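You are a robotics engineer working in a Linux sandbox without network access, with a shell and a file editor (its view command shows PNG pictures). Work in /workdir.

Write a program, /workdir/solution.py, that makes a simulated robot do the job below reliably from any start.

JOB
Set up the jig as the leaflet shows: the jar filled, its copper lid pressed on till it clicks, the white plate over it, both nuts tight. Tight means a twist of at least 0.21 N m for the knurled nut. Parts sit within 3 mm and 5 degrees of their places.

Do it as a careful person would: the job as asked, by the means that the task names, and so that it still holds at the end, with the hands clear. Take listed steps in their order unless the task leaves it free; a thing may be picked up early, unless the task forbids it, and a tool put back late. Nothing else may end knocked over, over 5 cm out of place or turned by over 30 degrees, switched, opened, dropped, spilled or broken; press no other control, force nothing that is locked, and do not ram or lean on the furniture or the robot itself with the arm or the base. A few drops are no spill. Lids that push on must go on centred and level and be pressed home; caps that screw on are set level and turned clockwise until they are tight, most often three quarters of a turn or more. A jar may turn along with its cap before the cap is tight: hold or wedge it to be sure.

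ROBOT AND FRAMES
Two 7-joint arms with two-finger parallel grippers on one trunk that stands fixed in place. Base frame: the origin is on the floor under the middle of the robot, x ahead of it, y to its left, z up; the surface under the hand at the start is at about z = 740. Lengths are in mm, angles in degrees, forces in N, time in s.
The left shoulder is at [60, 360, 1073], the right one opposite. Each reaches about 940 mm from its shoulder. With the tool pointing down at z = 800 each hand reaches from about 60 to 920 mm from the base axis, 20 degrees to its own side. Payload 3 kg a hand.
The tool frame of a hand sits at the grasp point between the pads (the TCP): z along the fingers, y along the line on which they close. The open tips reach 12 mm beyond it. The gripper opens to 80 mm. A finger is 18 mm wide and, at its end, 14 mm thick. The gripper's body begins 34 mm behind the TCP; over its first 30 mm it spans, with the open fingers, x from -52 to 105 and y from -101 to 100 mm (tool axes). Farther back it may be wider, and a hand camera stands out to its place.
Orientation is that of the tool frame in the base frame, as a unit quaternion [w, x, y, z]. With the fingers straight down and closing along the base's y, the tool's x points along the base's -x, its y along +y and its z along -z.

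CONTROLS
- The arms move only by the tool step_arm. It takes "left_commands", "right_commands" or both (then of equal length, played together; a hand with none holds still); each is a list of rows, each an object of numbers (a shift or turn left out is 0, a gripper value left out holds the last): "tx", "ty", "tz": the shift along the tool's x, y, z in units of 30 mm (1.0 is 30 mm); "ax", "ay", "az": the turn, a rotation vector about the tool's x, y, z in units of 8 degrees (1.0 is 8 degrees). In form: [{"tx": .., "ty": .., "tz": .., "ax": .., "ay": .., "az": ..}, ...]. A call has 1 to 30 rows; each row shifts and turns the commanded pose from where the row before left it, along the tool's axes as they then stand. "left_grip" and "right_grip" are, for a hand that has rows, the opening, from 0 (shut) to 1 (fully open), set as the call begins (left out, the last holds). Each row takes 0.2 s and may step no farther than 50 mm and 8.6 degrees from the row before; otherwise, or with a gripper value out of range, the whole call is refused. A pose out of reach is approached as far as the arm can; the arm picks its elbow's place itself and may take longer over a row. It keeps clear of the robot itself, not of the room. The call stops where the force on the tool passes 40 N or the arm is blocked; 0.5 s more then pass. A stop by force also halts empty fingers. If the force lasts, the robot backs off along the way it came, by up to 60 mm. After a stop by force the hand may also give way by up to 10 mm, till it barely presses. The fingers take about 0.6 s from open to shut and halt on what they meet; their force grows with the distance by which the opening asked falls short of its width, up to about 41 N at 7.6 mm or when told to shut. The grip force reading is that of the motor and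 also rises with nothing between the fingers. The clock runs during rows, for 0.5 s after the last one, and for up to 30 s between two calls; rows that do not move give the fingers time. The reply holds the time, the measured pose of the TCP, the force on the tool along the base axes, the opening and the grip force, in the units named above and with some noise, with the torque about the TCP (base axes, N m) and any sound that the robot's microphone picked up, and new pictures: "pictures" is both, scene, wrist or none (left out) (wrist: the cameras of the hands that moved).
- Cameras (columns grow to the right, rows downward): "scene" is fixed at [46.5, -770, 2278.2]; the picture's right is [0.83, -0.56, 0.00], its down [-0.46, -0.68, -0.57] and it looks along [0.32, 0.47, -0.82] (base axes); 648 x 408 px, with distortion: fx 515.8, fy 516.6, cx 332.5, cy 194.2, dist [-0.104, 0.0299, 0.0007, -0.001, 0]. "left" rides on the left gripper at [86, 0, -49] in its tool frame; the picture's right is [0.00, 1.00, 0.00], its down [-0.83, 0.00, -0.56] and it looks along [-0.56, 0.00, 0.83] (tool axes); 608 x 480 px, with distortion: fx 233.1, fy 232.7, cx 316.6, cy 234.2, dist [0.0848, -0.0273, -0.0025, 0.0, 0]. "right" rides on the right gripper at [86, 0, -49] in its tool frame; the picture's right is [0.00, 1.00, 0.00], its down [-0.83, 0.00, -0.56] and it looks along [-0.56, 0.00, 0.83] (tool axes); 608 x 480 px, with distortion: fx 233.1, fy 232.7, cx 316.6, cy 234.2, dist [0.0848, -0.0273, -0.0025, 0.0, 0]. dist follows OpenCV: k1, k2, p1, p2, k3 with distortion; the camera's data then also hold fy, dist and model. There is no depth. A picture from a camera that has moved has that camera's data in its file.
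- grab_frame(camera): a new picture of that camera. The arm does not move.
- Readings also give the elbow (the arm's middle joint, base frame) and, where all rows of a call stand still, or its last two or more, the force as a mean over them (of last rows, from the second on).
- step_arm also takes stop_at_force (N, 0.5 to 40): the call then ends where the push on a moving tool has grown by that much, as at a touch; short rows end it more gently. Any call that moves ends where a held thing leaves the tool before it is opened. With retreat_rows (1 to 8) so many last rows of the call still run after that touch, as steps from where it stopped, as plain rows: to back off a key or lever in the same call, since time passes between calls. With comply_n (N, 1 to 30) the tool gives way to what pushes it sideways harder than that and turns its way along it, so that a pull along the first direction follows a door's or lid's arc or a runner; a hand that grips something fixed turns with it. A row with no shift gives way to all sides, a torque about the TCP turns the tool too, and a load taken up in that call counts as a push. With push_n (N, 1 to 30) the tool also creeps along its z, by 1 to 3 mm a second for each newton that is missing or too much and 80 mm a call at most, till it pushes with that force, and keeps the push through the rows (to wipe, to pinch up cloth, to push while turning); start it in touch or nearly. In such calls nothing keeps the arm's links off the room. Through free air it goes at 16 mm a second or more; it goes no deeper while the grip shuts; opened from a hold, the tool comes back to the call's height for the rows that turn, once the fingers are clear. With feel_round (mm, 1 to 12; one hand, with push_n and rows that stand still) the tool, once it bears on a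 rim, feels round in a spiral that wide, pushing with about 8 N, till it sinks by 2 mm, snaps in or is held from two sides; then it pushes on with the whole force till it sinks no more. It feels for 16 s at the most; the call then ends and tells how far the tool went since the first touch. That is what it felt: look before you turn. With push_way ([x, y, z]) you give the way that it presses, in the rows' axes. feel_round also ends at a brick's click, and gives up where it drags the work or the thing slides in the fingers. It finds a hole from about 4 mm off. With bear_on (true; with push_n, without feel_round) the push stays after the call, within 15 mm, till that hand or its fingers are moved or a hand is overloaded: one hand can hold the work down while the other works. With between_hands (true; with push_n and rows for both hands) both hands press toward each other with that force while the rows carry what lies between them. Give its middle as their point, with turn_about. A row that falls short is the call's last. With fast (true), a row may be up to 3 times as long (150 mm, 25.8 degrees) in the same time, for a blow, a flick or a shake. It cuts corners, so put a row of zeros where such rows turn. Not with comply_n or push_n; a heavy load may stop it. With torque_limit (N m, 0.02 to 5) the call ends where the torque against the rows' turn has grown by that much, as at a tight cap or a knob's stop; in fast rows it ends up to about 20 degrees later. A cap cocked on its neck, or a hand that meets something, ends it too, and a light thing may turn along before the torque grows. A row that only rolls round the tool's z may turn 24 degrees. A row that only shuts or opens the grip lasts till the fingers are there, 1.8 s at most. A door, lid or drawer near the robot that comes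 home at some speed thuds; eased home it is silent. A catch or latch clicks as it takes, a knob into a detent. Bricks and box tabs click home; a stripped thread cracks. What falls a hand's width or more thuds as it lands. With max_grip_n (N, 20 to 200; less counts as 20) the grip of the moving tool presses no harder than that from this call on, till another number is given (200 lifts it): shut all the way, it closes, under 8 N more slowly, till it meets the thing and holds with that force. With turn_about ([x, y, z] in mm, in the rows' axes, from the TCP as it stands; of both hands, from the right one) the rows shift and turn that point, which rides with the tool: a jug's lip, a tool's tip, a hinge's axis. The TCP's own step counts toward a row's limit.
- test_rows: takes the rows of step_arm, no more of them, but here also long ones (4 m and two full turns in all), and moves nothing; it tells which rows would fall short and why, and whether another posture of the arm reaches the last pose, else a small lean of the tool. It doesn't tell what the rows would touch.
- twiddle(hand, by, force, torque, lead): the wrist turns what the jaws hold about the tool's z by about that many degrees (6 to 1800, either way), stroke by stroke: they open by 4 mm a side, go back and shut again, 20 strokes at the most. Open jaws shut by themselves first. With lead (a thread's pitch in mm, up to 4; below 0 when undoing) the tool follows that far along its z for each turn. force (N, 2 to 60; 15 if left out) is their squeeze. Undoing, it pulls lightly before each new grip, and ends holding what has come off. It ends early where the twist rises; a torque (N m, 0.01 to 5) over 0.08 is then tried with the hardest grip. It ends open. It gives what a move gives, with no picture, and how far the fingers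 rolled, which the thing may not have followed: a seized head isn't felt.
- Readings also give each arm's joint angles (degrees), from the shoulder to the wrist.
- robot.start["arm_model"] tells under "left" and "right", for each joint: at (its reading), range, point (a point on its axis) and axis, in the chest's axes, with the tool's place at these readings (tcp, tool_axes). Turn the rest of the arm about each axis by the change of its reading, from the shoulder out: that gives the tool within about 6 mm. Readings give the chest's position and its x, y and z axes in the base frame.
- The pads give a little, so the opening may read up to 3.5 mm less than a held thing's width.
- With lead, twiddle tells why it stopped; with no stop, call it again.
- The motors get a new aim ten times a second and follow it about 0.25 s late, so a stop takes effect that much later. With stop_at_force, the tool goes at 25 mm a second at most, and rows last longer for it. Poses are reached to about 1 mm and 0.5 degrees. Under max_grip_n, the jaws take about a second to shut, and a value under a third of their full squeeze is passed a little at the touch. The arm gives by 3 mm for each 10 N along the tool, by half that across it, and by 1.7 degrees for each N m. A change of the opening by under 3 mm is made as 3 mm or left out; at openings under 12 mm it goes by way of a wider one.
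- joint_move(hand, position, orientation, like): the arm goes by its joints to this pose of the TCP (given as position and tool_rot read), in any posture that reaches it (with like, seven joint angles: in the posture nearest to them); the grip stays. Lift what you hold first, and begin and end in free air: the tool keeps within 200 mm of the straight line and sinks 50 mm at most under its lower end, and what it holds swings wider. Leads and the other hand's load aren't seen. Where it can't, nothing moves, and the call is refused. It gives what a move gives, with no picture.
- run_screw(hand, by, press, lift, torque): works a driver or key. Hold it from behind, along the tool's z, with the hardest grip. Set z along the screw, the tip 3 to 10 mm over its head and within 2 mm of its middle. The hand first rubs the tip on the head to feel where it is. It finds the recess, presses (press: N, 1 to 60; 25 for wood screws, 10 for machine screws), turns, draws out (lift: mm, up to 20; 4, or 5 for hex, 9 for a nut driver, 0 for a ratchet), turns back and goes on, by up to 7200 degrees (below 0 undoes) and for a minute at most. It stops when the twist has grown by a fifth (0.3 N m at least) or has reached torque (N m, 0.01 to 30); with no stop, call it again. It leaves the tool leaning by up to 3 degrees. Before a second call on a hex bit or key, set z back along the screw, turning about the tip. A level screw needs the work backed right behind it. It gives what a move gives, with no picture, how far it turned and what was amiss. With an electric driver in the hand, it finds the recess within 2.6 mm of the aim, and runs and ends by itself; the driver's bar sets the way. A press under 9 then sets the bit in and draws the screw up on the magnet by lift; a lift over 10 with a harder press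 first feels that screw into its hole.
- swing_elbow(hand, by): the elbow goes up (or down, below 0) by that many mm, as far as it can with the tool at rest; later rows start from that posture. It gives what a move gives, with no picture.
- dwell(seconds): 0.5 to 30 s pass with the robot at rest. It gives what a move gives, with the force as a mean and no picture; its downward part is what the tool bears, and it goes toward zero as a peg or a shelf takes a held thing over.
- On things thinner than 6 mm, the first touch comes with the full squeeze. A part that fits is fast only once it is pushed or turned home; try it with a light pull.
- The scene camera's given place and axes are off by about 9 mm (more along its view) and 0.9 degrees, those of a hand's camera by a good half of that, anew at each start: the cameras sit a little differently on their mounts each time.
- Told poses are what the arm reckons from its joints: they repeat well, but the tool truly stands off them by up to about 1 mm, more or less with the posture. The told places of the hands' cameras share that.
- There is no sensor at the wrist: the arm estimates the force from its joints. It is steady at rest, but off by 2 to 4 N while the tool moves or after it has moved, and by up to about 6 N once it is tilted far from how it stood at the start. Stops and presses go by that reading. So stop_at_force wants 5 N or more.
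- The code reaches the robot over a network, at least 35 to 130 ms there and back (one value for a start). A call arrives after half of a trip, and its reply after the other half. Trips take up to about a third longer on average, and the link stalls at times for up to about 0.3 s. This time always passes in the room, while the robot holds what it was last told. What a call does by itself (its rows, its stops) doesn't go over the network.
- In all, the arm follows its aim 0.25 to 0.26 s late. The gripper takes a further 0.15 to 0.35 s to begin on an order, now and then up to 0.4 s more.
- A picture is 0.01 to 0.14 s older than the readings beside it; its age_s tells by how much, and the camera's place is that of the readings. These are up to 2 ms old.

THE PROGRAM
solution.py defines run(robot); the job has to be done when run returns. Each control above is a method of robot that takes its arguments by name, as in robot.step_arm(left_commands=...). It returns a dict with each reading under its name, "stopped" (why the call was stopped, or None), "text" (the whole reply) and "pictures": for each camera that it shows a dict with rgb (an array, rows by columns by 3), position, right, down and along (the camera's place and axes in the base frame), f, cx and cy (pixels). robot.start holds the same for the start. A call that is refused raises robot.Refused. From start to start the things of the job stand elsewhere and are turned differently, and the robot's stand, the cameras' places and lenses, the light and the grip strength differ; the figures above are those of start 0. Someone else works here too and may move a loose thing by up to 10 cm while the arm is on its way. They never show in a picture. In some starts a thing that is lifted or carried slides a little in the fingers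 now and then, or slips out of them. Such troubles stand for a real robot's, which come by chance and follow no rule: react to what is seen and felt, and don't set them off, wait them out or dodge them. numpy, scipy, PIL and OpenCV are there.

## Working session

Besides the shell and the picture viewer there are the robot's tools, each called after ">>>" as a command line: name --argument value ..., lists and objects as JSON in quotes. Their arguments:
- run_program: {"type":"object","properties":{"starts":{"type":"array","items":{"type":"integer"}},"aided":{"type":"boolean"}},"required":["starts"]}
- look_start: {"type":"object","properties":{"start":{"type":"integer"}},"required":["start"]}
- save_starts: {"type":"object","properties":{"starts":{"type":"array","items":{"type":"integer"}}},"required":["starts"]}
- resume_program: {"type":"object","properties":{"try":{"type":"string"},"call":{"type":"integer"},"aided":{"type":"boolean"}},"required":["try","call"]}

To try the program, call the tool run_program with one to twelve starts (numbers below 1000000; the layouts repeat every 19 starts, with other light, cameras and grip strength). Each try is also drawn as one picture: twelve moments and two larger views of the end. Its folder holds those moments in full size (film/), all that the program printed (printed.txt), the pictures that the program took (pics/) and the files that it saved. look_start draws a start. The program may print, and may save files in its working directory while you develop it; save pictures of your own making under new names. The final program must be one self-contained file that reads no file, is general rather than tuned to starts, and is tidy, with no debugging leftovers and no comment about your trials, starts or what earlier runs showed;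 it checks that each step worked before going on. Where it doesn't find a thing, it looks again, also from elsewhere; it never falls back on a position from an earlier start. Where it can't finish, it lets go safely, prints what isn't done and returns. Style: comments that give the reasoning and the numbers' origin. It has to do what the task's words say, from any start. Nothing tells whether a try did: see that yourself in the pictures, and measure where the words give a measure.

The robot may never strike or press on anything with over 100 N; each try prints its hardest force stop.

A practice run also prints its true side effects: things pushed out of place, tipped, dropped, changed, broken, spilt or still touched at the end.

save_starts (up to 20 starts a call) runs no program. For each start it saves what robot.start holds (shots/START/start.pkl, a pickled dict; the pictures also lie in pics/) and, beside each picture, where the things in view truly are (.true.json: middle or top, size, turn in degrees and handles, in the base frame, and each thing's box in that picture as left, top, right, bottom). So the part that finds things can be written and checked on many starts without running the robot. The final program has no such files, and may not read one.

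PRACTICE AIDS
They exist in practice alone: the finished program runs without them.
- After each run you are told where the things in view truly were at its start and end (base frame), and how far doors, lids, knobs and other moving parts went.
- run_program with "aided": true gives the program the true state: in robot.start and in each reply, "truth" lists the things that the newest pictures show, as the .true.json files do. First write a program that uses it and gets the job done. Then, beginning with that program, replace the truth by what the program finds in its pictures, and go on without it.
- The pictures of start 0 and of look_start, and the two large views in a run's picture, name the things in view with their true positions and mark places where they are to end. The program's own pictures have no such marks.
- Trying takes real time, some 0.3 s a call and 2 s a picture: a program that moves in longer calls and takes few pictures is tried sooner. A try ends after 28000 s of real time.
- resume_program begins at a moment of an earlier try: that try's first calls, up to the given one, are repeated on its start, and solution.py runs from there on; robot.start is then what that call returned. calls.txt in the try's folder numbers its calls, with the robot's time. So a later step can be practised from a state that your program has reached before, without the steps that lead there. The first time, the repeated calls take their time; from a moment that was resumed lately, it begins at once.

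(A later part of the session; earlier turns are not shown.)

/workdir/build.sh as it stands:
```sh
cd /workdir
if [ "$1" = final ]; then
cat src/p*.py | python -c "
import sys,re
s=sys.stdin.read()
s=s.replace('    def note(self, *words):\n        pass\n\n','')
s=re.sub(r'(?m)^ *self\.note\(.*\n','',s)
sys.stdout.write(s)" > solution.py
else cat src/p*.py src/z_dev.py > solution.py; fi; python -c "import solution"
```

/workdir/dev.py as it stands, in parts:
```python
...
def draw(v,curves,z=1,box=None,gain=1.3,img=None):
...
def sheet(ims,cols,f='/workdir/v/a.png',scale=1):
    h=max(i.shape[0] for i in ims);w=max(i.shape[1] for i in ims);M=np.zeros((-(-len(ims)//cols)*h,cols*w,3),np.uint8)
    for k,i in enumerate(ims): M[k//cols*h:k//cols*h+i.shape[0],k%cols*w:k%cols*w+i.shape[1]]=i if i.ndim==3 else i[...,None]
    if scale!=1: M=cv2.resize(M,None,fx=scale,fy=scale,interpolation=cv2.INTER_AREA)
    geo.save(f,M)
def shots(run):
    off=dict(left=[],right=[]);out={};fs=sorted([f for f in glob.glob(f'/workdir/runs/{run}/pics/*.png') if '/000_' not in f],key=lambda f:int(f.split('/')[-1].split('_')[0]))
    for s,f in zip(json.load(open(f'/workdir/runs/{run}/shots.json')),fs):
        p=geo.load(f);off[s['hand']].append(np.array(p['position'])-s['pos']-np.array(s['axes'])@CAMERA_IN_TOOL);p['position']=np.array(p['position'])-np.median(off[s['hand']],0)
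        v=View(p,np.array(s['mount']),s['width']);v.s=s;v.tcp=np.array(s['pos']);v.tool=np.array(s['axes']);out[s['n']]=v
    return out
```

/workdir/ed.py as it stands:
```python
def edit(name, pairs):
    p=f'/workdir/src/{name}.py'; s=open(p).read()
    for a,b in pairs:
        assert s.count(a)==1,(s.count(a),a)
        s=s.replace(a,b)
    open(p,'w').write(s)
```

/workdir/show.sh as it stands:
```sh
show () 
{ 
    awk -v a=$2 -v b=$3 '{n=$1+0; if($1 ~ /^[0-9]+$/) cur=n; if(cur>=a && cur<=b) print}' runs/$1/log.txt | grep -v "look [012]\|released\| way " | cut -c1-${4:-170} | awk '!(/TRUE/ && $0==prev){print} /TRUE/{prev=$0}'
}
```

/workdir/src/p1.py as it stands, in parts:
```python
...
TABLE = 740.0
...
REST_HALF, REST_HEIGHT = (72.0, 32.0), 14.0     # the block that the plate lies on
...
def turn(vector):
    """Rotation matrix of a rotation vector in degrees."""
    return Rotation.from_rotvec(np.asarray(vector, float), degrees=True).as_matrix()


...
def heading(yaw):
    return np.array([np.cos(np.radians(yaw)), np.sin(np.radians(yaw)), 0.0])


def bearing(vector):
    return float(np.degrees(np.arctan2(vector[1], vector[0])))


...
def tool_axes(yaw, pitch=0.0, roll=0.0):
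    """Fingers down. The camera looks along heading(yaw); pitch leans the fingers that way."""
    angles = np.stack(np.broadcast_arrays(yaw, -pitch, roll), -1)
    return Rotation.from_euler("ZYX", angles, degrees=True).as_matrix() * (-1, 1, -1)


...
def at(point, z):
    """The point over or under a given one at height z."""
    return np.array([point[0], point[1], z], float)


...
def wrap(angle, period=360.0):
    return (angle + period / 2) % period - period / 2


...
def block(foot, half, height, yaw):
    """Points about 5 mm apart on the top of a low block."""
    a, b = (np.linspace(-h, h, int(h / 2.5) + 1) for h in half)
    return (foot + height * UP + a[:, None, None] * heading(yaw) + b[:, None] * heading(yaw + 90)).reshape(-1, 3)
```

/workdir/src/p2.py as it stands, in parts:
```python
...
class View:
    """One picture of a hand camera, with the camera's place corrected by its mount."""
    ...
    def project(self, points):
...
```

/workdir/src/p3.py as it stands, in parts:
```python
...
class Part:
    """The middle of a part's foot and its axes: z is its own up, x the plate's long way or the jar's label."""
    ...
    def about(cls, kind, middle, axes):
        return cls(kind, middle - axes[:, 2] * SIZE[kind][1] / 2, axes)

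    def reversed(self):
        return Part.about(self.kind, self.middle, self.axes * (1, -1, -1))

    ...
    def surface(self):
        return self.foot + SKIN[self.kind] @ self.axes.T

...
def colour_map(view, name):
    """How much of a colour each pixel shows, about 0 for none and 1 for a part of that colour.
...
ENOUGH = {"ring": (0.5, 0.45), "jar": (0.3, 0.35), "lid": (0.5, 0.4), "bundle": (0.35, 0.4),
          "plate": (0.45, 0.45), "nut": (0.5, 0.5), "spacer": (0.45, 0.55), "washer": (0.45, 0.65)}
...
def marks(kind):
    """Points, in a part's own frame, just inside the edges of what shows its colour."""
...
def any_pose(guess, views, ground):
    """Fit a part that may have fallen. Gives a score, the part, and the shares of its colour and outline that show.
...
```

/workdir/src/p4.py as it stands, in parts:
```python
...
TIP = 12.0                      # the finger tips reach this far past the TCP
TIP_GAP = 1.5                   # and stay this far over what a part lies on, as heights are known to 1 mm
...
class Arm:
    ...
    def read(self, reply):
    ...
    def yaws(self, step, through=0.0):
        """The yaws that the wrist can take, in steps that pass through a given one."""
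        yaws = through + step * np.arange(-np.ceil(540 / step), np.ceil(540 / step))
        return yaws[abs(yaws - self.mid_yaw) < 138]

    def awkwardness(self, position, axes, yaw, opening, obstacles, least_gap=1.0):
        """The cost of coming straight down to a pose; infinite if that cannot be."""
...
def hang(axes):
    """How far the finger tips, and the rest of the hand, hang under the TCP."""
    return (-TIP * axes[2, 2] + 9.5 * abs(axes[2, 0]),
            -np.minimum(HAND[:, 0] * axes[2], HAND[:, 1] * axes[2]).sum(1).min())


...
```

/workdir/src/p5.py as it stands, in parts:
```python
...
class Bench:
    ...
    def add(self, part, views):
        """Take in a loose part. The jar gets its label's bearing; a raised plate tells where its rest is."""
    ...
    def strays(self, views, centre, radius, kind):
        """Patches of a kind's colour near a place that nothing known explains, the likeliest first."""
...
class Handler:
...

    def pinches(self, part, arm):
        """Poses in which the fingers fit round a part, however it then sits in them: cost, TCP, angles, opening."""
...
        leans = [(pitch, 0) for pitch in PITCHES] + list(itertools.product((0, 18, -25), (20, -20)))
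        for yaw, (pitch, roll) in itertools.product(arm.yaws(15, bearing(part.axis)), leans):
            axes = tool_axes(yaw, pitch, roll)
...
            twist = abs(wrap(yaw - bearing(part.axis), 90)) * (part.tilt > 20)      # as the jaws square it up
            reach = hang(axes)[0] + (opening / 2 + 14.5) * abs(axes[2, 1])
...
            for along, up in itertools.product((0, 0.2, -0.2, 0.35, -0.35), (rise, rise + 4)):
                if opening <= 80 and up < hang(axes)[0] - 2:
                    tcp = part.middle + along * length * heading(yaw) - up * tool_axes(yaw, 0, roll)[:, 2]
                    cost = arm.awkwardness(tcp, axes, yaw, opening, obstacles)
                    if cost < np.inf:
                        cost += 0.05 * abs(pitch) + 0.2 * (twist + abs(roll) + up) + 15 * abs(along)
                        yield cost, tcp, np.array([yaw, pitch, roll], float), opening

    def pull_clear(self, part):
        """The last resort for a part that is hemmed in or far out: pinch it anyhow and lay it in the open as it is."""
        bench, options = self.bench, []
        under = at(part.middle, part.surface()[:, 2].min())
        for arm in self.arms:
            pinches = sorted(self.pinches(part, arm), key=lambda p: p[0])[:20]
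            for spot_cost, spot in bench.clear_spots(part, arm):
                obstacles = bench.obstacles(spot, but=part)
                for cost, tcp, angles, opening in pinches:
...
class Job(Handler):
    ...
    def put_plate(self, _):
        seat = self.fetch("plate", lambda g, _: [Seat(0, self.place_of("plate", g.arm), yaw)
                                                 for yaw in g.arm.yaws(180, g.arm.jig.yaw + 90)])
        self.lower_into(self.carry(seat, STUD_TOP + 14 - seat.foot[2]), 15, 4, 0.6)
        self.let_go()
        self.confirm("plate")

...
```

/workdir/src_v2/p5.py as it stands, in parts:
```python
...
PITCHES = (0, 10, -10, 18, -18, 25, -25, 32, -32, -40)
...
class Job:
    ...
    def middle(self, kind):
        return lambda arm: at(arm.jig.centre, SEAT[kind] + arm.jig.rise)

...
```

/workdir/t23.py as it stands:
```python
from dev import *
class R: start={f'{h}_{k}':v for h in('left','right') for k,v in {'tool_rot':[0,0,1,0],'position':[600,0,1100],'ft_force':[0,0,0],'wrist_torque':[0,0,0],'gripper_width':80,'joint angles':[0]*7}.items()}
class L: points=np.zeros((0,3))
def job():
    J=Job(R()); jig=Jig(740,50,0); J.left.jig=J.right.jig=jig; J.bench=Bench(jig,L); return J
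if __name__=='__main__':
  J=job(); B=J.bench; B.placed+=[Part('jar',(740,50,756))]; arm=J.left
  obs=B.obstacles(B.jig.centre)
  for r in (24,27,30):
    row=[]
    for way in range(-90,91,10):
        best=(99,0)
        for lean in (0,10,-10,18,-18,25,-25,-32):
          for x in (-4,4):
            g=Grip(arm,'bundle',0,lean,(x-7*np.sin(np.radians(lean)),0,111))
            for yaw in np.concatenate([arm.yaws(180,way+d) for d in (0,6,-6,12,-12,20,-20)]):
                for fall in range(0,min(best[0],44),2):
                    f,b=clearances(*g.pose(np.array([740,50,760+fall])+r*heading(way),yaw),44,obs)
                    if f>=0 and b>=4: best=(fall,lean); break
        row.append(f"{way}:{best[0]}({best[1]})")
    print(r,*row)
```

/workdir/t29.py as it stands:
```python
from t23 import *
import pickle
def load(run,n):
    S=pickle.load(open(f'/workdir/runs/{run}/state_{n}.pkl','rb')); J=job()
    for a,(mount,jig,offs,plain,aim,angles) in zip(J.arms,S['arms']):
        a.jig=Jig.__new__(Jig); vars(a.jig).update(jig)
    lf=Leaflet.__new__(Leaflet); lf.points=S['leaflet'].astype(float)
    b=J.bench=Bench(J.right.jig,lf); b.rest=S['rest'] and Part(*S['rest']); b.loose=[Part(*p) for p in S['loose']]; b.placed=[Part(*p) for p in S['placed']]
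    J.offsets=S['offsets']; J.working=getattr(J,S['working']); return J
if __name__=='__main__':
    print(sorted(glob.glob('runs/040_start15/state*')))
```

>>> run_program --starts '[41,42,43,44,45,46]'

```text
start 41: the program ran to its end; ended at 737 s after 444 calls; force stops 0; side effects: none; picture: runs/050_start41/film.png
truly, at the start (base frame, mm): nest ring middle [834.0, -143.0, 749.0], turned -84.0 degrees; sample jar middle [791.0, 254.0, 811.0], turned -91.0 degrees; white hold-down plate middle [618.0, -278.0, 759.0], turned -84.0 degrees; sample bundle middle [631.0, 451.0, 795.0], turned -116.0 degrees; sample bundle middle [716.0, 381.0, 795.0], turned -76.0 degrees; sample bundle middle [811.0, 361.0, 795.0], turned -78.0 degrees; black spacer middle [617.0, -85.0, 752.0], turned -61.0 degrees; thick washer middle [729.0, -200.0, 744.0], turned -94.0 degrees; black spacer middle [569.0, -84.0, 752.0], turned -72.0 degrees; thick washer middle [732.0, -369.0, 744.0], turned -75.0 degrees; copper sample lid middle [608.0, 241.0, 747.0], turned -106.0 degrees; knurled nut middle [770.0, -252.0, 748.0], turned -73.0 degrees; knurled nut middle [786.0, -341.0, 748.0], turned -123.0 degrees; plate rest middle [618.0, -278.0, 747.0], turned -84.0 degrees
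truly, at the end (base frame, mm): nest ring middle [739.0, 50.0, 761.0], turned -84.0 degrees; sample jar middle [740.0, 50.0, 827.0], turned -90.0 degrees; white hold-down plate middle [668.0, -255.0, 753.0], turned -84.0 degrees; sample bundle middle [716.0, 62.0, 815.0], turned -112.0 degrees; sample bundle middle [740.0, 20.0, 815.0], turned -75.0 degrees; thick washer middle [729.0, -200.0, 744.0], turned -94.0 degrees; black spacer middle [740.0, 145.0, 890.0], turned -74.0 degrees; thick washer middle [732.0, -369.0, 744.0], turned -75.0 degrees; copper sample lid middle [740.0, 50.0, 894.0], turned -111.0 degrees; knurled nut middle [770.0, -252.0, 748.0], turned -73.0 degrees; knurled nut middle [786.0, -341.0, 748.0], turned -123.0 degrees; plate rest middle [618.0, -278.0, 747.0], turned -84.0 degrees
the plate: the plate slipped from the fingers; looking again
Stopped: no plate was found. Not done: the plate, the right washer, the left washer, the right nut, the left nut, tightening the right nut, tightening the left nut.

start 42: the program ran to its end; ended at 1319 s after 573 calls; force stops 0; side effects: none; picture: runs/050_start42/film.png
truly, at the start (base frame, mm): nest ring middle [829.0, -141.0, 749.0], turned -109.0 degrees; sample jar middle [814.0, 287.0, 811.0], turned -78.0 degrees; white hold-down plate middle [603.0, -188.0, 759.0], turned -87.0 degrees; sample bundle middle [631.0, 460.0, 795.0], turned -101.0 degrees; sample bundle middle [708.0, 466.0, 795.0], turned -87.0 degrees; sample bundle middle [817.0, 430.0, 795.0], turned -25.0 degrees; black spacer middle [651.0, -25.0, 752.0], turned -70.0 degrees; thick washer middle [736.0, -267.0, 744.0], turned -80.0 degrees; black spacer middle [669.0, -159.0, 752.0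], turned -89.0 degrees; thick washer middle [687.0, -259.0, 744.0], turned -93.0 degrees; copper sample lid middle [647.0, 327.0, 747.0], turned -61.0 degrees; knurled nut middle [881.0, -288.0, 748.0], turned -99.0 degrees; knurled nut middle [804.0, -273.0, 748.0], turned -59.0 degrees; plate rest middle [603.0, -188.0, 747.0], turned -87.0 degrees
truly, at the end (base frame, mm): nest ring middle [740.0, 51.0, 761.0], turned -109.0 degrees; sample jar middle [740.0, 50.0, 827.0], turned -90.0 degrees; white hold-down plate middle [740.0, 51.0, 907.0], turned -90.0 degrees; sample bundle middle [717.0, 62.0, 815.0], turned -99.0 degrees; sample bundle middle [745.0, 23.0, 815.0], turned -78.0 degrees; thick washer middle [740.0, 145.0, 916.0], turned -79.0 degrees; copper sample lid middle [740.0, 50.0, 894.0], turned -61.0 degrees; knurled nut middle [740.0, 145.0, 929.0], turned -115.0 degrees; knurled nut middle [740.0, -45.0, 929.0], turned -89.0 degrees
the lid: the lid at (647, 328) is not where it was; looking again

start 43: the program ran to its end; ended at 1235 s after 511 calls; force stops 0; side effects: none; picture: runs/050_start43/film.png
truly, at the start (base frame, mm): nest ring middle [809.0, -205.0, 749.0], turned -88.0 degrees; sample jar middle [794.0, 259.0, 811.0], turned -68.0 degrees; white hold-down plate middle [615.0, -253.0, 759.0], turned -89.0 degrees; sample bundle middle [594.0, 379.0, 795.0], turned -130.0 degrees; sample bundle middle [679.0, 434.0, 795.0], turned -70.0 degrees; sample bundle middle [840.0, 394.0, 795.0], turned -59.0 degrees; black spacer middle [614.0, -95.0, 752.0], turned -91.0 degrees; thick washer middle [703.0, -244.0, 744.0], turned -75.0 degrees; black spacer middle [683.0, -158.0, 752.0], turned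 -78.0 degrees; thick washer middle [696.0, -334.0, 744.0], turned -95.0 degrees; copper sample lid middle [621.0, 214.0, 747.0], turned -75.0 degrees; knurled nut middle [749.0, -349.0, 748.0], turned -104.0 degrees; knurled nut middle [933.0, -261.0, 748.0], turned -113.0 degrees; plate rest middle [615.0, -253.0, 747.0], turned -89.0 degrees
truly, at the end (base frame, mm): nest ring middle [740.0, 50.0, 761.0], turned -88.0 degrees; sample jar middle [740.0, 50.0, 827.0], turned -90.0 degrees; white hold-down plate middle [741.0, 50.0, 907.0], turned -90.0 degrees; sample bundle middle [717.0, 65.0, 815.0], turned -129.0 degrees; sample bundle middle [739.0, 24.0, 815.0], turned -71.0 degrees; thick washer middle [740.0, 144.0, 916.0], turned -95.0 degrees; copper sample lid middle [740.0, 50.0, 894.0], turned -76.0 degrees; knurled nut middle [740.0, -45.0, 929.0], turned -130.0 degrees; knurled nut middle [740.0, 145.0, 929.0], turned -156.0 degrees; plate rest middle [615.0, -253.0, 747.0], turned -89.0 degrees

start 44: the program ran to its end; ended at 1363 s after 574 calls; force stops 0; side effects: none; picture: runs/050_start44/film.png
truly, at the start (base frame, mm): nest ring middle [797.0, -173.0, 749.0], turned -82.0 degrees; sample jar middle [806.0, 258.0, 811.0], turned -53.0 degrees; white hold-down plate middle [600.0, -182.0, 759.0], turned -93.0 degrees; sample bundle middle [607.0, 441.0, 795.0], turned -86.0 degrees; sample bundle middle [707.0, 401.0, 795.0], turned -92.0 degrees; sample bundle middle [884.0, 424.0, 795.0], turned -79.0 degrees; black spacer middle [677.0, -149.0, 752.0], turned -120.0 degrees; thick washer middle [665.0, -283.0, 744.0], turned -79.0 degrees; black spacer middle [695.0, -228.0, 752.0], turned -91.0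 degrees; thick washer middle [779.0, -363.0, 744.0], turned -85.0 degrees; copper sample lid middle [648.0, 303.0, 747.0], turned -92.0 degrees; knurled nut middle [756.0, -311.0, 748.0], turned -84.0 degrees; knurled nut middle [847.0, -347.0, 748.0], turned -79.0 degrees; plate rest middle [600.0, -182.0, 747.0], turned -93.0 degrees
truly, at the end (base frame, mm): nest ring middle [741.0, 50.0, 761.0], turned -82.0 degrees; sample jar middle [740.0, 51.0, 827.0], turned -89.0 degrees; white hold-down plate middle [741.0, 51.0, 907.0], turned -90.0 degrees; sample bundle middle [714.0, 60.0, 815.0], turned -85.0 degrees; sample bundle middle [741.0, 21.0, 815.0], turned -88.0 degrees; sample bundle middle [762.0, 66.0, 815.0], turned -79.0 degrees; thick washer middle [740.0, 145.0, 916.0], turned -85.0 degrees; copper sample lid middle [740.0, 51.0, 894.0], turned -90.0 degrees; knurled nut middle [740.0, 145.0, 929.0], turned -101.0 degrees

start 45: the program ran to its end; ended at 1292 s after 596 calls; force stops 0; side effects: none; picture: runs/050_start45/film.png
truly, at the start (base frame, mm): nest ring middle [837.0, -175.0, 749.0], turned -101.0 degrees; sample jar middle [838.0, 274.0, 811.0], turned -114.0 degrees; white hold-down plate middle [588.0, -194.0, 759.0], turned -84.0 degrees; sample bundle middle [609.0, 387.0, 795.0], turned -147.0 degrees; sample bundle middle [698.0, 463.0, 795.0], turned -68.0 degrees; sample bundle middle [835.0, 440.0, 795.0], turned -83.0 degrees; black spacer middle [651.0, -28.0, 752.0], turned -105.0 degrees; thick washer middle [712.0, -253.0, 744.0], turned -126.0 degrees; black spacer middle [666.0, -161.0, 752.0], turned -109.0 degrees; thick washer middle [638.0, -370.0, 744.0], turned -102.0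 degrees; copper sample lid middle [609.0, 200.0, 747.0], turned -80.0 degrees; knurled nut middle [745.0, -341.0, 748.0], turned -76.0 degrees; knurled nut middle [892.0, -290.0, 748.0], turned -79.0 degrees; plate rest middle [588.0, -194.0, 747.0], turned -84.0 degrees
truly, at the end (base frame, mm): nest ring middle [740.0, 50.0, 761.0], turned -129.0 degrees; sample jar middle [740.0, 51.0, 827.0], turned -90.0 degrees; white hold-down plate middle [740.0, 51.0, 907.0], turned -90.0 degrees; sample bundle middle [716.0, 65.0, 815.0], turned -150.0 degrees; sample bundle middle [745.0, 24.0, 815.0], turned -63.0 degrees; thick washer middle [740.0, 145.0, 916.0], turned -102.0 degrees; copper sample lid middle [740.0, 51.0, 894.0], turned -75.0 degrees; knurled nut middle [740.0, -45.0, 929.0], turned -134.0 degrees; knurled nut middle [740.0, 145.0, 929.0], turned -112.0 degrees
the ring: the ring at (837, -175) is not where it was; looking again
the right nut: the nut slipped from the fingers; looking again

start 46: the program ran to its end; ended at 1194 s after 504 calls; force stops 0; side effects: none; picture: runs/050_start46/film.png
truly, at the start (base frame, mm): nest ring middle [815.0, -188.0, 749.0], turned -70.0 degrees; sample jar middle [846.0, 270.0, 811.0], turned -89.0 degrees; white hold-down plate middle [617.0, -132.0, 759.0], turned -84.0 degrees; sample bundle middle [621.0, 414.0, 795.0], turned -77.0 degrees; sample bundle middle [698.0, 400.0, 795.0], turned -105.0 degrees; sample bundle middle [884.0, 428.0, 795.0], turned -51.0 degrees; black spacer middle [699.0, -145.0, 752.0], turned -95.0 degrees; thick washer middle [603.0, -283.0, 744.0], turned -93.0 degrees; black spacer middle [698.0, -193.0, 752.0], turned -84.0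 degrees; thick washer middle [588.0, -328.0, 744.0], turned -71.0 degrees; copper sample lid middle [619.0, 217.0, 747.0], turned -98.0 degrees; knurled nut middle [748.0, -339.0, 748.0], turned -77.0 degrees; knurled nut middle [888.0, -329.0, 748.0], turned -87.0 degrees; plate rest middle [617.0, -132.0, 747.0], turned -84.0 degrees
truly, at the end (base frame, mm): nest ring middle [739.0, 50.0, 761.0], turned -71.0 degrees; sample jar middle [740.0, 51.0, 827.0], turned -89.0 degrees; white hold-down plate middle [740.0, 51.0, 907.0], turned -90.0 degrees; sample bundle middle [719.0, 67.0, 815.0], turned -75.0 degrees; sample bundle middle [740.0, 29.0, 815.0], turned -110.0 degrees; sample bundle middle [762.0, 68.0, 815.0], turned -52.0 degrees; thick washer middle [740.0, -45.0, 916.0], turned -93.0 degrees; black spacer middle [740.0, 145.0, 890.0], turned -121.0 degrees; thick washer middle [740.0, 145.0, 916.0], turned -71.0 degrees; copper sample lid middle [740.0, 51.0, 894.0], turned -96.0 degrees; knurled nut middle [740.0, -45.0, 929.0], turned -102.0 degrees; knurled nut middle [740.0, 145.0, 929.0], turned -114.0 degrees
```

```bash
cd /workdir; ls runs/050_start41/pics | tail -100 | tr '\n' ' ' | cut -c1-1800; echo; cat geo.py | head -30; tail -130 runs/050_start41/calls.txt | awk '{printf "%s:%s ", $1, substr($4,1,1)}'
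```

```text
386_right.json 386_right.png 389_right.json 389_right.png 391_right.json 391_right.png 393_right.json 393_right.png 395_right.json 395_right.png 397_right.json 397_right.png 399_right.json 399_right.png 401_right.json 401_right.png 403_right.json 403_right.png 405_right.json 405_right.png 407_right.json 407_right.png 409_right.json 409_right.png 412_right.json 412_right.png 414_right.json 414_right.png 416_right.json 416_right.png 418_right.json 418_right.png 420_right.json 420_right.png 422_right.json 422_right.png 424_right.json 424_right.png 426_right.json 426_right.png 428_right.json 428_right.png 430_right.json 430_right.png 432_right.json 432_right.png 435_right.json 435_right.png 437_right.json 437_right.png 439_right.json 439_right.png 441_right.json 441_right.png 443_right.json 443_right.png 445_right.json 445_right.png 447_right.json 447_right.png 449_right.json 449_right.png 451_right.json 451_right.png 453_right.json 453_right.png 455_right.json 455_right.png 459_left.json 459_left.png 461_left.json 461_left.png 463_left.json 463_left.png 465_left.json 465_left.png 467_left.json 467_left.png 469_left.json 469_left.png 471_left.json 471_left.png 473_left.json 473_left.png 475_left.json 475_left.png 477_left.json 477_left.png 479_left.json 479_left.png 481_left.json 481_left.png 484_left.json 484_left.png 486_left.json 486_left.png 488_left.json 488_left.png 490_left.json 490_left.png 

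import numpy as np, cv2, json, pickle
def K(p): return np.array([[p['f'],0,p['cx']],[0,p['fy'],p['cy']],[0,0,1.]])
def Rc(p): return np.array([p['right'],p['down'],p['along']],float).T
def proj(p,P):
    P=np.atleast_2d(np.asarray(P,float)); c=(P-np.asarray(p['position']))@Rc(p)
    return cv2.projectPoints(c,np.zeros(3),np.zeros(3),K(p),np.asarray(p['dist'],float))[0].reshape(-1,2)
def rays(p,uv):
    uv=np.asarray(uv,float).reshape(-1,1,2)
    n=cv2.undistortPointsIter(uv,K(p),np.asarray(p['dist'],float),None,None,(3,50,1e-9)).reshape(-1,2)
    d=np.c_[n,np.ones(len(n))]@Rc(p).T
    return d/np.linalg.norm(d,axis=1,keepdims=True)
def onz(p,uv,z):
    d=rays(p,uv); o=np.asarray(p['position'])
    return o+d*((z-o[2])/d[:,2])[:,None]
def tri(obs):
    A=np.zeros((3,3));b=np.zeros(3)
    for p,uv in obs:
        d=rays(p,uv)[0];M=np.eye(3)-np.outer(d,d);A+=M;b+=M@np.asarray(p['position'])
    return np.linalg.solve(A,b)
def load(f):
    p=json.load(open(f.replace('.png','.json'))); p['rgb']=cv2.imread(f)[...,::-1].copy()
    for k in ('position','right','down','along','dist'): p[k]=np.array(p[k],float)
    return p
def ortho(p,x0,x1,y0,y1,z,res=1.0):
    xs=np.arange(x1,x0,-res); ys=np.arange(y1,y0,-res)
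    X,Y=np.meshgrid(xs,ys,indexing='ij')
    uv=proj(p,np.c_[X.ravel(),Y.ravel(),np.full(X.size,z)]).astype(np.float32).reshape(*X.shape,2)
    return cv2.remap(p['rgb'],uv[...,0],uv[...,1],cv2.INTER_CUBIC)
def save(f,rgb): cv2.imwrite(f,rgb[...,::-1])
315:s 316:g 317:s 318:g 319:s 320:g 321:s 322:g 323:s 324:g 325:s 326:g 327:s 328:g 329:s 330:g 331:s 332:g 333:s 334:g 335:s 336:g 337:s 338:g 339:s 340:g 341:s 342:g 343:s 344:g 345:s 346:g 347:s 348:g 349:s 350:g 351:s 352:g 353:s 354:g 355:s 356:g 357:s 358:g 359:s 360:g 361:s 362:g 363:s 364:g 365:s 366:g 367:s 368:g 369:s 370:g 371:s 372:g 373:s 374:g 375:s 376:g 377:s 378:g 379:s 380:g 381:s 382:g 383:s 384:g 385:s 386:g 387:s 388:g 389:s 390:g 391:s 392:g 393:s 394:g 395:s 396:g 397:s 398:g 399:s 400:g 401:s 402:g 403:s 404:g 405:s 406:g 407:s 408:g 409:s 410:g 411:s 412:s 413:g 414:s 415:g 416:s 417:g 418:s 419:g 420:s 421:g 422:s 423:g 424:s 425:g 426:s 427:g 428:s 429:g 430:s 431:g 432:s 433:g 434:s 435:g 436:s 437:g 438:s 439:g 440:s 441:g 442:s 443:g 444:s 
```

```bash
cd /workdir; sh build.sh
```

```text
(no output)
```

>>> run_program --starts '[41]' --aided true

```text
start 41: the program ran to its end; ended at 1439 s after 708 calls; force stops 0; side effects: none; picture: runs/051_start41/film.png
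truly, at the start (base frame, mm): nest ring middle [834.0, -143.0, 749.0], turned -84.0 degrees; sample jar middle [791.0, 254.0, 811.0], turned -91.0 degrees; white hold-down plate middle [618.0, -278.0, 759.0], turned -84.0 degrees; sample bundle middle [631.0, 451.0, 795.0], turned -116.0 degrees; sample bundle middle [716.0, 381.0, 795.0], turned -76.0 degrees; sample bundle middle [811.0, 361.0, 795.0], turned -78.0 degrees; black spacer middle [617.0, -85.0, 752.0], turned -61.0 degrees; thick washer middle [729.0, -200.0, 744.0], turned -94.0 degrees; black spacer middle [569.0, -84.0, 752.0], turned -72.0 degrees; thick washer middle [732.0, -369.0, 744.0], turned -75.0 degrees; copper sample lid middle [608.0, 241.0, 747.0], turned -106.0 degrees; knurled nut middle [770.0, -252.0, 748.0], turned -73.0 degrees; knurled nut middle [786.0, -341.0, 748.0], turned -123.0 degrees; plate rest middle [618.0, -278.0, 747.0], turned -84.0 degrees
truly, at the end (base frame, mm): nest ring middle [740.0, 49.0, 761.0], turned -83.0 degrees; sample jar middle [741.0, 49.0, 827.0], turned -91.0 degrees; white hold-down plate middle [740.0, 50.0, 907.0], turned -90.0 degrees; sample bundle middle [717.0, 60.0, 815.0], turned -119.0 degrees; sample bundle middle [743.0, 21.0, 815.0], turned -78.0 degrees; thick washer middle [741.0, 145.0, 916.0], turned -75.0 degrees; copper sample lid middle [741.0, 49.0, 894.0], turned -108.0 degrees; knurled nut middle [740.0, -45.0, 929.0], turned -100.0 degrees; knurled nut middle [740.0, 145.0, 929.0], turned -152.0 degrees; plate rest middle [619.0, -278.0, 747.0], turned -84.0 degrees
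54 the ring: the ring slipped from the fingers; looking again
574 the left nut: the nut slipped from the fingers; looking again
```

```bash
cd /workdir; . ./show.sh; awk '/== the plate/{f=1} f' runs/051_start41/log.txt | cut -c1-170 | head -30
```

```text
424 == the plate
424 plan plate at (620, -279) tilt 0 cost 4.2 right yaw 96 lean 10 [ 0.  0. 15.] [741.7  49.5 901.7] 90 [0. 0. 1.]
428 look 0 [ 620.  -278.6  758. ] 1.0
432 look 1 [ 619.4 -278.3  758.6] 0.83
434 look 2 [ 619.3 -278.4  759. ] 0.69
439 grip 57.5 [ 620.  -278.3  767.8] [ 2.1 -0.3 -0.6]
439 way 42 top 0 high rows 23
442 INHAND plate [740.   50.1 953.6] seen [-0.4 -0.1 -0.3] 0.4 0.45 true off [ 0.9  1.  -0.6] tilt 0
445 caught [741.6  49.9 947.2] 31.8
448 dabbed 2 [1.5 0.  0. ] [741.5  50.2 943.8]
449 touch [741.6  50.  929.9] 14.5 [ 1.5  0.2 -1.6]
450 released 67.7
454 confirm plate [-1.3  1.2  0.2] 0.0 0.51 2
      TRUE [(740, 50, 907, 0)]
454 == the right washer
462 stray on base washer at (720, 169) 0.34
470 stray on base washer at (797, 102) 0.29
493 stray washer at (730, -200) z744.0 t0 colour 1.00 share 1.00
      TRUE [(729, -200, 744, 0), (732, -369, 744, 0)]
493 survey [ 631.7 -210.5    0. ] ['nut at (787, -342) z749 t0', 'nut at (772, -253) z749 t0', 'washer at (734, -370) z744 t0', 'washer at (730, -200) z744 t0'] {}
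      TRUE [(729, -200, 744, 0), (732, -369, 744, 0)]
493 plan washer at (730, -200) tilt 0 cost 0.4 right yaw 30 lean 0 [-0.   0.  13.5] [741.8 -45.5 911.7] 30 [0. 0. 1.]
496 look 0 [ 730.6 -201.2  744. ] 1.0
498 look 1 [ 730.2 -200.5  743.9] 1.0
500 look 2 [ 730.2 -200.3  743.9] 0.81
505 grip 22.8 [ 730.1 -199.4  753.6] [ 0.6 -1.3 -2.4]
505 way 26 top 0 high rows 20
507 INHAND washer [742.9 -44.7 954. ] seen [ 2.2  0.2 -2. ] 0.1 0.86 true off [-1.   0.2  0. ] tilt 0
511 touch [742.  -45.  926.4] 1.0 [ 2.2 -0.1 -0.5]
512 released 28.9
```

```bash
cd /workdir; cat >> dev.py <<'E'
def plain(run, like):
    """views of a run without logs; mounts from a dev run of the same start"""
    L=shots(like); out={}; M={}
    for s,f in zip(json.load(open(f'/workdir/runs/{like}/shots.json')),sorted([f for f in glob.glob(f'/workdir/runs/{like}/pics/*.png') if '/000_' not in f],key=lambda f:int(f.split('/')[-1].split('_')[0]))):
        M[s['hand']]=(np.array(s['mount']),L[s['n']].told_place-geo.load(f)['position'] if s['n']<60 else M[s['hand']][1])
    for f in glob.glob(f'/workdir/runs/{run}/pics/*.png'):
        n,h=f.split('/')[-1][:-4].split('_')
        if n=='000': continue
        p=geo.load(f); p['position']=p['position']+M[h][1]; v=out[int(n)]=View(p,M[h][0]); v.hand=h
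    return dict(sorted(out.items()))
E
cat > t41.py <<'E'
from dev import *
S=plain('050_start41','051_start41')
print([(n,v.hand[0],*map(int,v.place)) for n,v in S.items() if 335<n<412])
ns=[n for n,v in S.items() if 370<n<400][:8]
sheet([draw(S[n],[],gain=1.1) for n in ns],4,scale=.65); print(ns)
E
python t41.py
```

```text
[(336, 'l', 662, 150, 1033), (341, 'r', 635, -374, 1032), (345, 'r', 634, -373, 855), (347, 'r', 634, -374, 810), (357, 'r', 763, -217, 1059), (359, 'r', 695, -308, 1059), (361, 'r', 594, -257, 1059), (364, 'r', 627, -149, 1059), (366, 'r', 621, -179, 1050), (368, 'r', 588, -286, 1050), (370, 'r', 689, -338, 1051), (372, 'r', 757, -248, 1051), (374, 'r', 718, -205, 1059), (376, 'r', 650, -295, 1059), (378, 'r', 550, -244, 1059), (380, 'r', 583, -136, 1059), (382, 'r', 619, -178, 1050), (384, 'r', 586, -286, 1050), (386, 'r', 686, -337, 1050), (389, 'r', 754, -247, 1051), (391, 'r', 914, -213, 1060), (393, 'r', 847, -303, 1059), (395, 'r', 746, -252, 1060), (397, 'r', 780, -144, 1059), (399, 'r', 623, -185, 1052), (401, 'r', 590, -292, 1051), (403, 'r', 691, -343, 1051), (405, 'r', 757, -253, 1051), (407, 'r', 717, -465, 1060), (409, 'r', 650, -554, 1060)]
[372, 374, 376, 378, 380, 382, 384, 386]
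```

View /workdir/v/a.png

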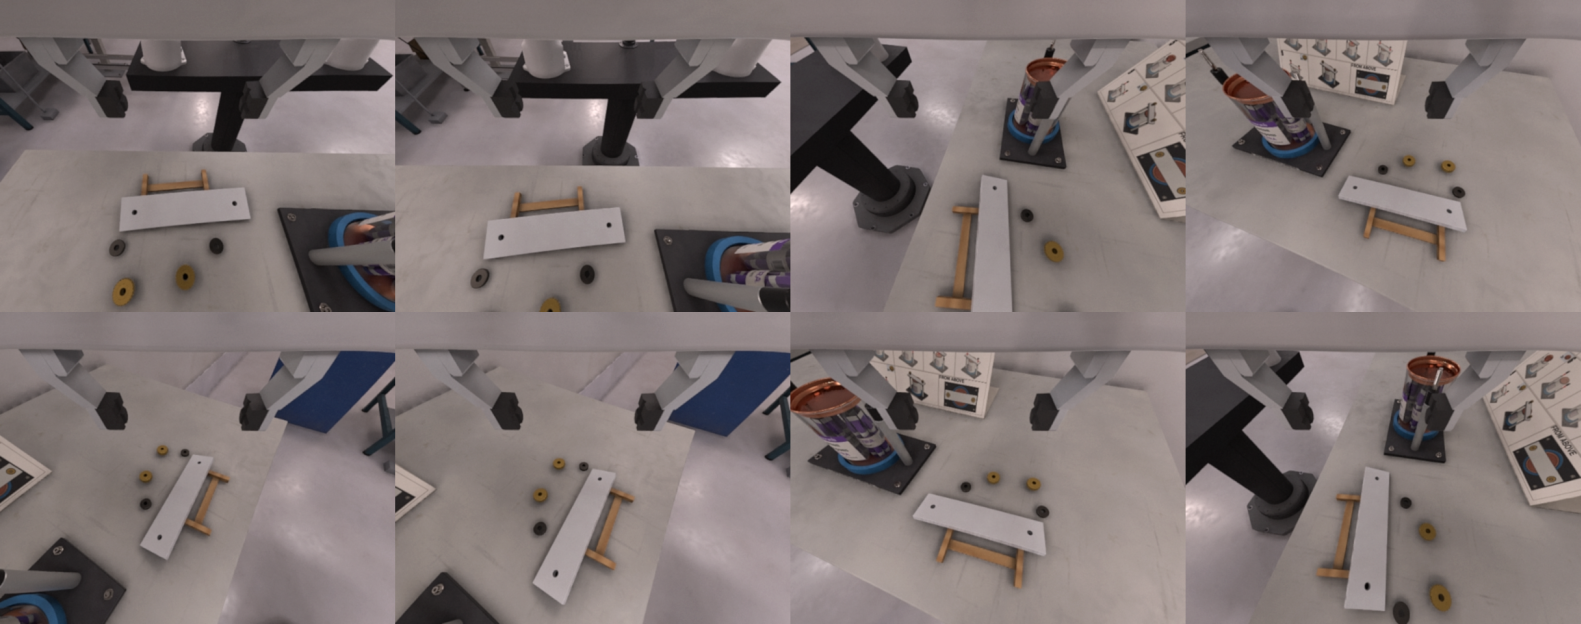

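```bash
cd /workdir; cat > t41.py <<'E'
from t29 import *
S=plain('050_start41','051_start41')
J=load('051_start41',424); b=J.bench; b.loose=[p for p in b.loose if p.kind!='plate']
ims=[]
for far,close in (((357,359,361,364),(366,368,370,372)),((374,376,378,380),(382,384,386,389)),((391,393,395,397),(399,401,403,405))):
    g=b.strays([S[n] for n in far],np.array([680,-230,0.]),200,'plate')[0]; print(g,g.yaw)
    cl=[S[n] for n in close]
    sc,p,c,sh=any_pose(g,cl,b.ground); print(round(sc,2),p.middle,p.tilt,p.yaw,c,sh)
    if not ims:
        for v in cl:
            u=v.project(p.middle); ims.append(draw(v,[p.foot+marks('plate')@p.axes.T],box=(u[0]-130,u[1]-130,u[0]+130,u[1]+130),gain=1,img=np.dstack([colour_map(v,'white')*200]*3)))
        for v in cl:
            u=v.project(p.middle); ims.append(draw(v,[],box=(u[0]-130,u[1]-130,u[0]+130,u[1]+130),gain=1,img=np.dstack([(colour_map(v,'bright')-.7)*300]*3)))
sheet(ims,4)
E
python t41.py
```

```text
plate at (670, -254) 96.00000000000001
1.16 [ 668.75 -255.35  751.84] 16.658243091013844 -84.2661037136113 0.38612847291976377 0.8913934426229508
plate at (668, -252) 96.00000000000001
1.16 [ 668.7  -255.47  751.91] 16.89118115747498 -84.25339762979544 0.3888089329186693 0.889344262295082
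plate at (674, -258) 96.00000000000001
0.88 [539.33  -3.12 907.42] 32.39837411660984 120.22802284486048 0.6270283163714079 0.3695652173913043
```

View /workdir/v/a.png

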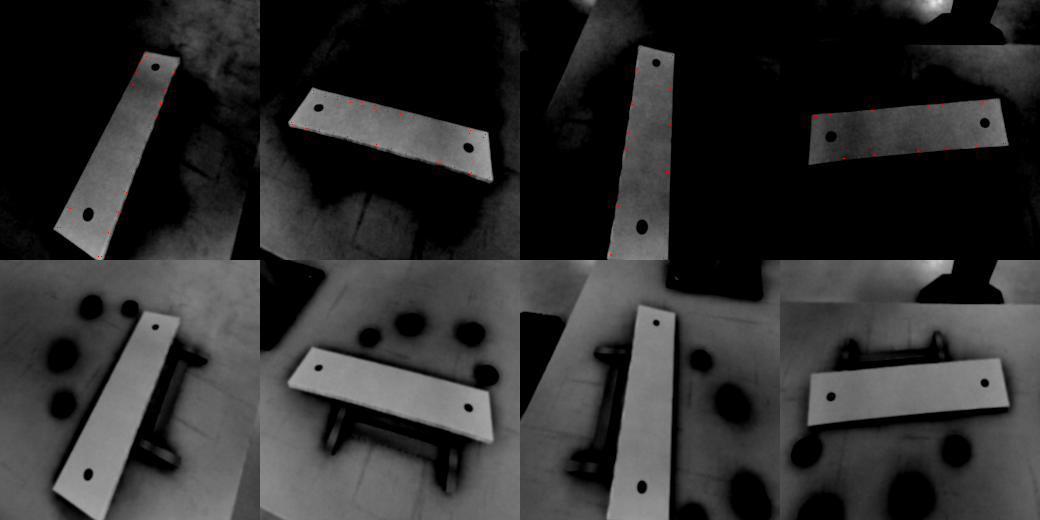

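```bash
cd /workdir; cat > e4.py <<'E'
from ed import edit
edit('p5',[('''        if share > 0.75 * ENOUGH[part.kind][1] and colour > ENOUGH[part.kind][0] and not known:
''','''        # A part that lies aslant may be in shade: then an outline that fits well makes up for its colour.
        colour, share = np.divide((colour, share), ENOUGH[part.kind])
        if share > 0.75 and colour > (0.5 if share > 1.3 else 1) and not known:
''')])
edit('p3',[('''        return shown - 0.05 * np.maximum(TABLE - (middles[:, 2, None] + axes[:, 2] @ points.T).min(1), 0)
''','''        sunk = np.maximum(TABLE - (middles[:, 2, None] + axes[:, 2] @ points.T).min(1), 0)
        strayed = np.maximum(np.linalg.norm(middles - guess.middle, axis=1) - (2 * size + 10 if size < 100 else 60), 0)
        return shown - 0.05 * sunk - 0.02 * strayed
''')])
E
python e4.py; cat >> t41.py <<'E'
sc,p,c,sh=any_pose(g,[S[n] for n in (366,368,370,372)],b.ground)
J.note=lambda *w: print('   ',*w)
class Done(Exception): pass
def stop(*a): raise Done
J.travel=stop; b.add(p,cl); print(b.rest, b.rest.yaw)
try: J.put_plate(0)
except Done: pass
v=S[376]; sheet([draw(v,[block(at(b.rest.foot,TABLE),REST_HALF,REST_HEIGHT,b.rest.yaw)[::3]*1][:0]+[np.array([b.rest.foot*(1,1,0)+(0,0,z)+x*heading(b.rest.yaw)+y*heading(b.rest.yaw+90) for z in (740,754) for x in (-72,-60,0,60,72) for y in (-32,-8,0,8,32)])],z=4,box=(v.project(b.rest.foot)[0]-90,v.project(b.rest.foot)[1]-60,v.project(b.rest.foot)[0]+90,v.project(b.rest.foot)[1]+60)) for v in (S[368],S[372])],2)
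E
python t41.py
```

```text
plate at (670, -254) 96.00000000000001
1.23 [ 668.75 -255.35  751.92] 16.899504570989258 95.73329300581537 0.4623266425106291 0.8913934426229508
plate at (668, -252) 96.00000000000001
1.16 [ 668.7  -255.47  751.91] 16.891180659748624 -84.25339751860106 0.3888458876334536 0.889344262295082
plate at (674, -258) 96.00000000000001
1.18 [ 668.74 -255.5   752.2 ] 16.740442108504297 -84.27634953532045 0.40628670785047766 0.8934426229508197
plate at (620, -279) 95.94535280670776
    plan none
    plan none
    pull clear plate at (669, -255) left [ 659.78 -171.69  754.97] [-83.88  10.     0.  ] 65.98170866283056 [657.72 498.15 754.97]
```

View /workdir/v/a.png

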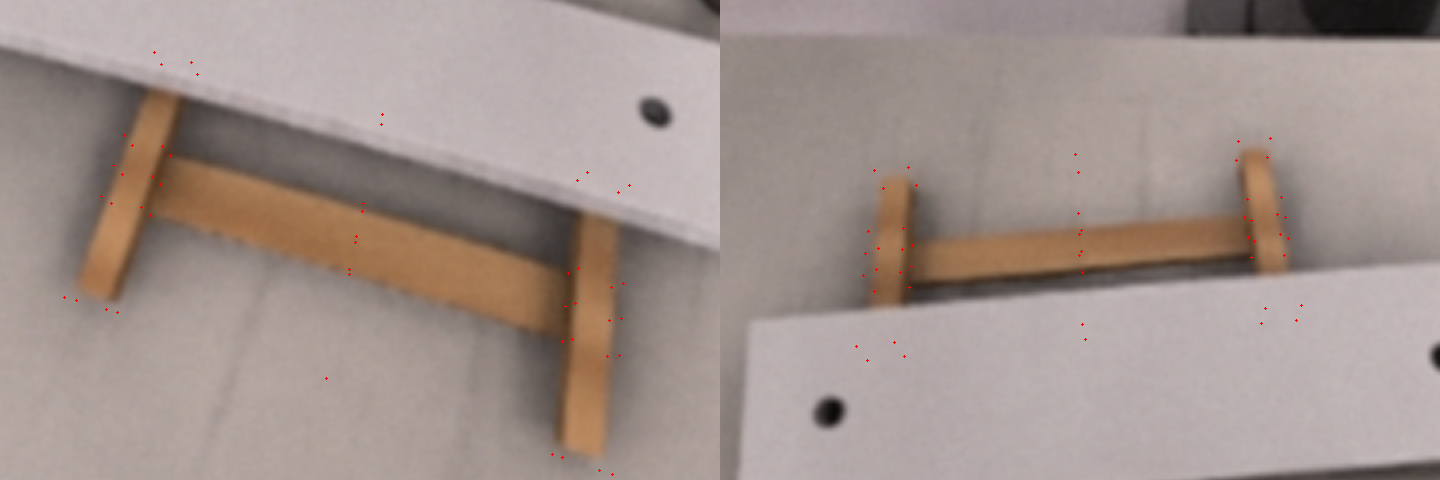

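```bash
cd /workdir; cat > e5.py <<'E'
from ed import edit
s=open('/workdir/src/p5.py').read()
a=s.index('    def pinches(self'); b=s.index('    def pull_clear(self')
edit('p5',[(s[a:b],'''    def pinches(self, part, arm):
        """Poses in which the fingers fit round a part, however it then sits in them: cost, TCP, angles, opening."""
        points, obstacles = part.surface(), self.bench.obstacles(part.middle, but=part)
        leans = [(pitch, 0) for pitch in PITCHES] + list(itertools.product((0, 18, -25), (10, -10, 20, -20)))
        for yaw, (pitch, roll) in itertools.product(arm.yaws(15, bearing(part.length_way())), leans):
            axes = tool_axes(yaw, pitch, roll)
            opening, length = np.ptp(points @ axes[:, 1]) + 6, np.ptp(points @ heading(yaw))
            # The jaws will square a lying part up, which turns it by this much.
            twist = abs(wrap(yaw - bearing(part.length_way()), 90)) * (part.tilt > 20)
            reach = hang(axes)[0] + (opening / 2 + 14.5) * abs(axes[2, 1])
            rise = max(points[:, 2].min() + reach + TIP_GAP - part.middle[2], 0)
            for along, up in itertools.product((0, 0.2, -0.2, 0.35, -0.35), (rise, rise + 4)) if opening <= 80 else ():
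                tcp = part.middle + along * length * heading(yaw) - up * tool_axes(yaw, 0, roll)[:, 2]
                # The pads have to reach 2 mm past where the part is widest, or it would squirt out.
                x, y, z = ((points - tcp) @ axes).T
                between = y[(abs(x) < 9) & (z < TIP - 2)]
                if len(between) and np.ptp(between) > 0.95 * np.ptp(y[abs(x) < 9]):
                    cost = arm.awkwardness(tcp, axes, yaw, opening, obstacles)
                    if cost < np.inf:
                        cost += 0.05 * abs(pitch) + 0.2 * (twist + abs(roll) + up) + (15 + 0.1 * length) * abs(along)
                        yield cost, tcp, np.array([yaw, pitch, roll], float), opening

''')])
edit('p3',[('''    def reversed(self):
''','''    def length_way(self):
        return self.axes[:, 0] if self.kind == "plate" else self.axis

    def reversed(self):
''')])
E
python e5.py; python t41.py | tail -1; cat > t42.py <<'E'
from t29 import *
import time
class Done(Exception): pass
def test(J,part):
    J.note=lambda *w: print('   ',*w)
    def stop(*a): raise Done
    J.travel=stop; J.bench.loose.append(part); t=time.time()
    try: print('   ',part,J.pull_clear(part))
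    except Done: pass
    J.bench.loose.remove(part); print('      t',round(time.time()-t))
if __name__=='__main__':
    J=load('046_start3',193); J.bench.loose=[p for p in J.bench.loose if p.kind not in ('spacer','bundle')]
    test(J,Part('spacer',(692,137,752))); test(J,Part('washer',(675,110,752)))
    test(J,Part.about('spacer',np.array([650,100,750.]),turn([90,0,0])))
    test(J,Part.about('bundle',np.array([636,100,762.]),turn([90,0,0])))
    test(J,Part.about('nut',np.array([640,100,752.]),turn([43,0,0])))
    test(J,Part('ring',(640,300,740)))
E
python t42.py | cut -c1-150
```

```text
    pull clear plate at (669, -255) left [ 660.36 -171.75  754.97] [-84.27  10.     0.  ] 64.35589630770903 [658.3  498.08 754.97]
    pull clear spacer at (692, 137) left [692.   137.   768.39] [-45.  25.   0.] 25.817954611704636 [635.25 295.14 756.39]
      t 12
    pull clear washer at (675, 110) left [669.1  115.9  768.39] [-45.  25.   0.] 29.835814504196605 [629.35 301.04 756.39]
      t 8
    pull clear spacer at (650, 100) left [646.06 100.   755.92] [ 0. 18.  0.] 31.0 [631.3  295.14 755.85]
      t 18
    pull clear bundle at (636, 100) left [633.26 122.   769.52] [-90.  18.  20.] 61.379219541013185 [632.51 362.14 769.38]
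      t 6
    pull clear nut at (640, 100) left [640.   100.   756.18] [ 0. 18.  0.] 34.248342883963744 [635.25 295.14 755.85]
      t 22
    ring at (640, 300) False
      t 0
```

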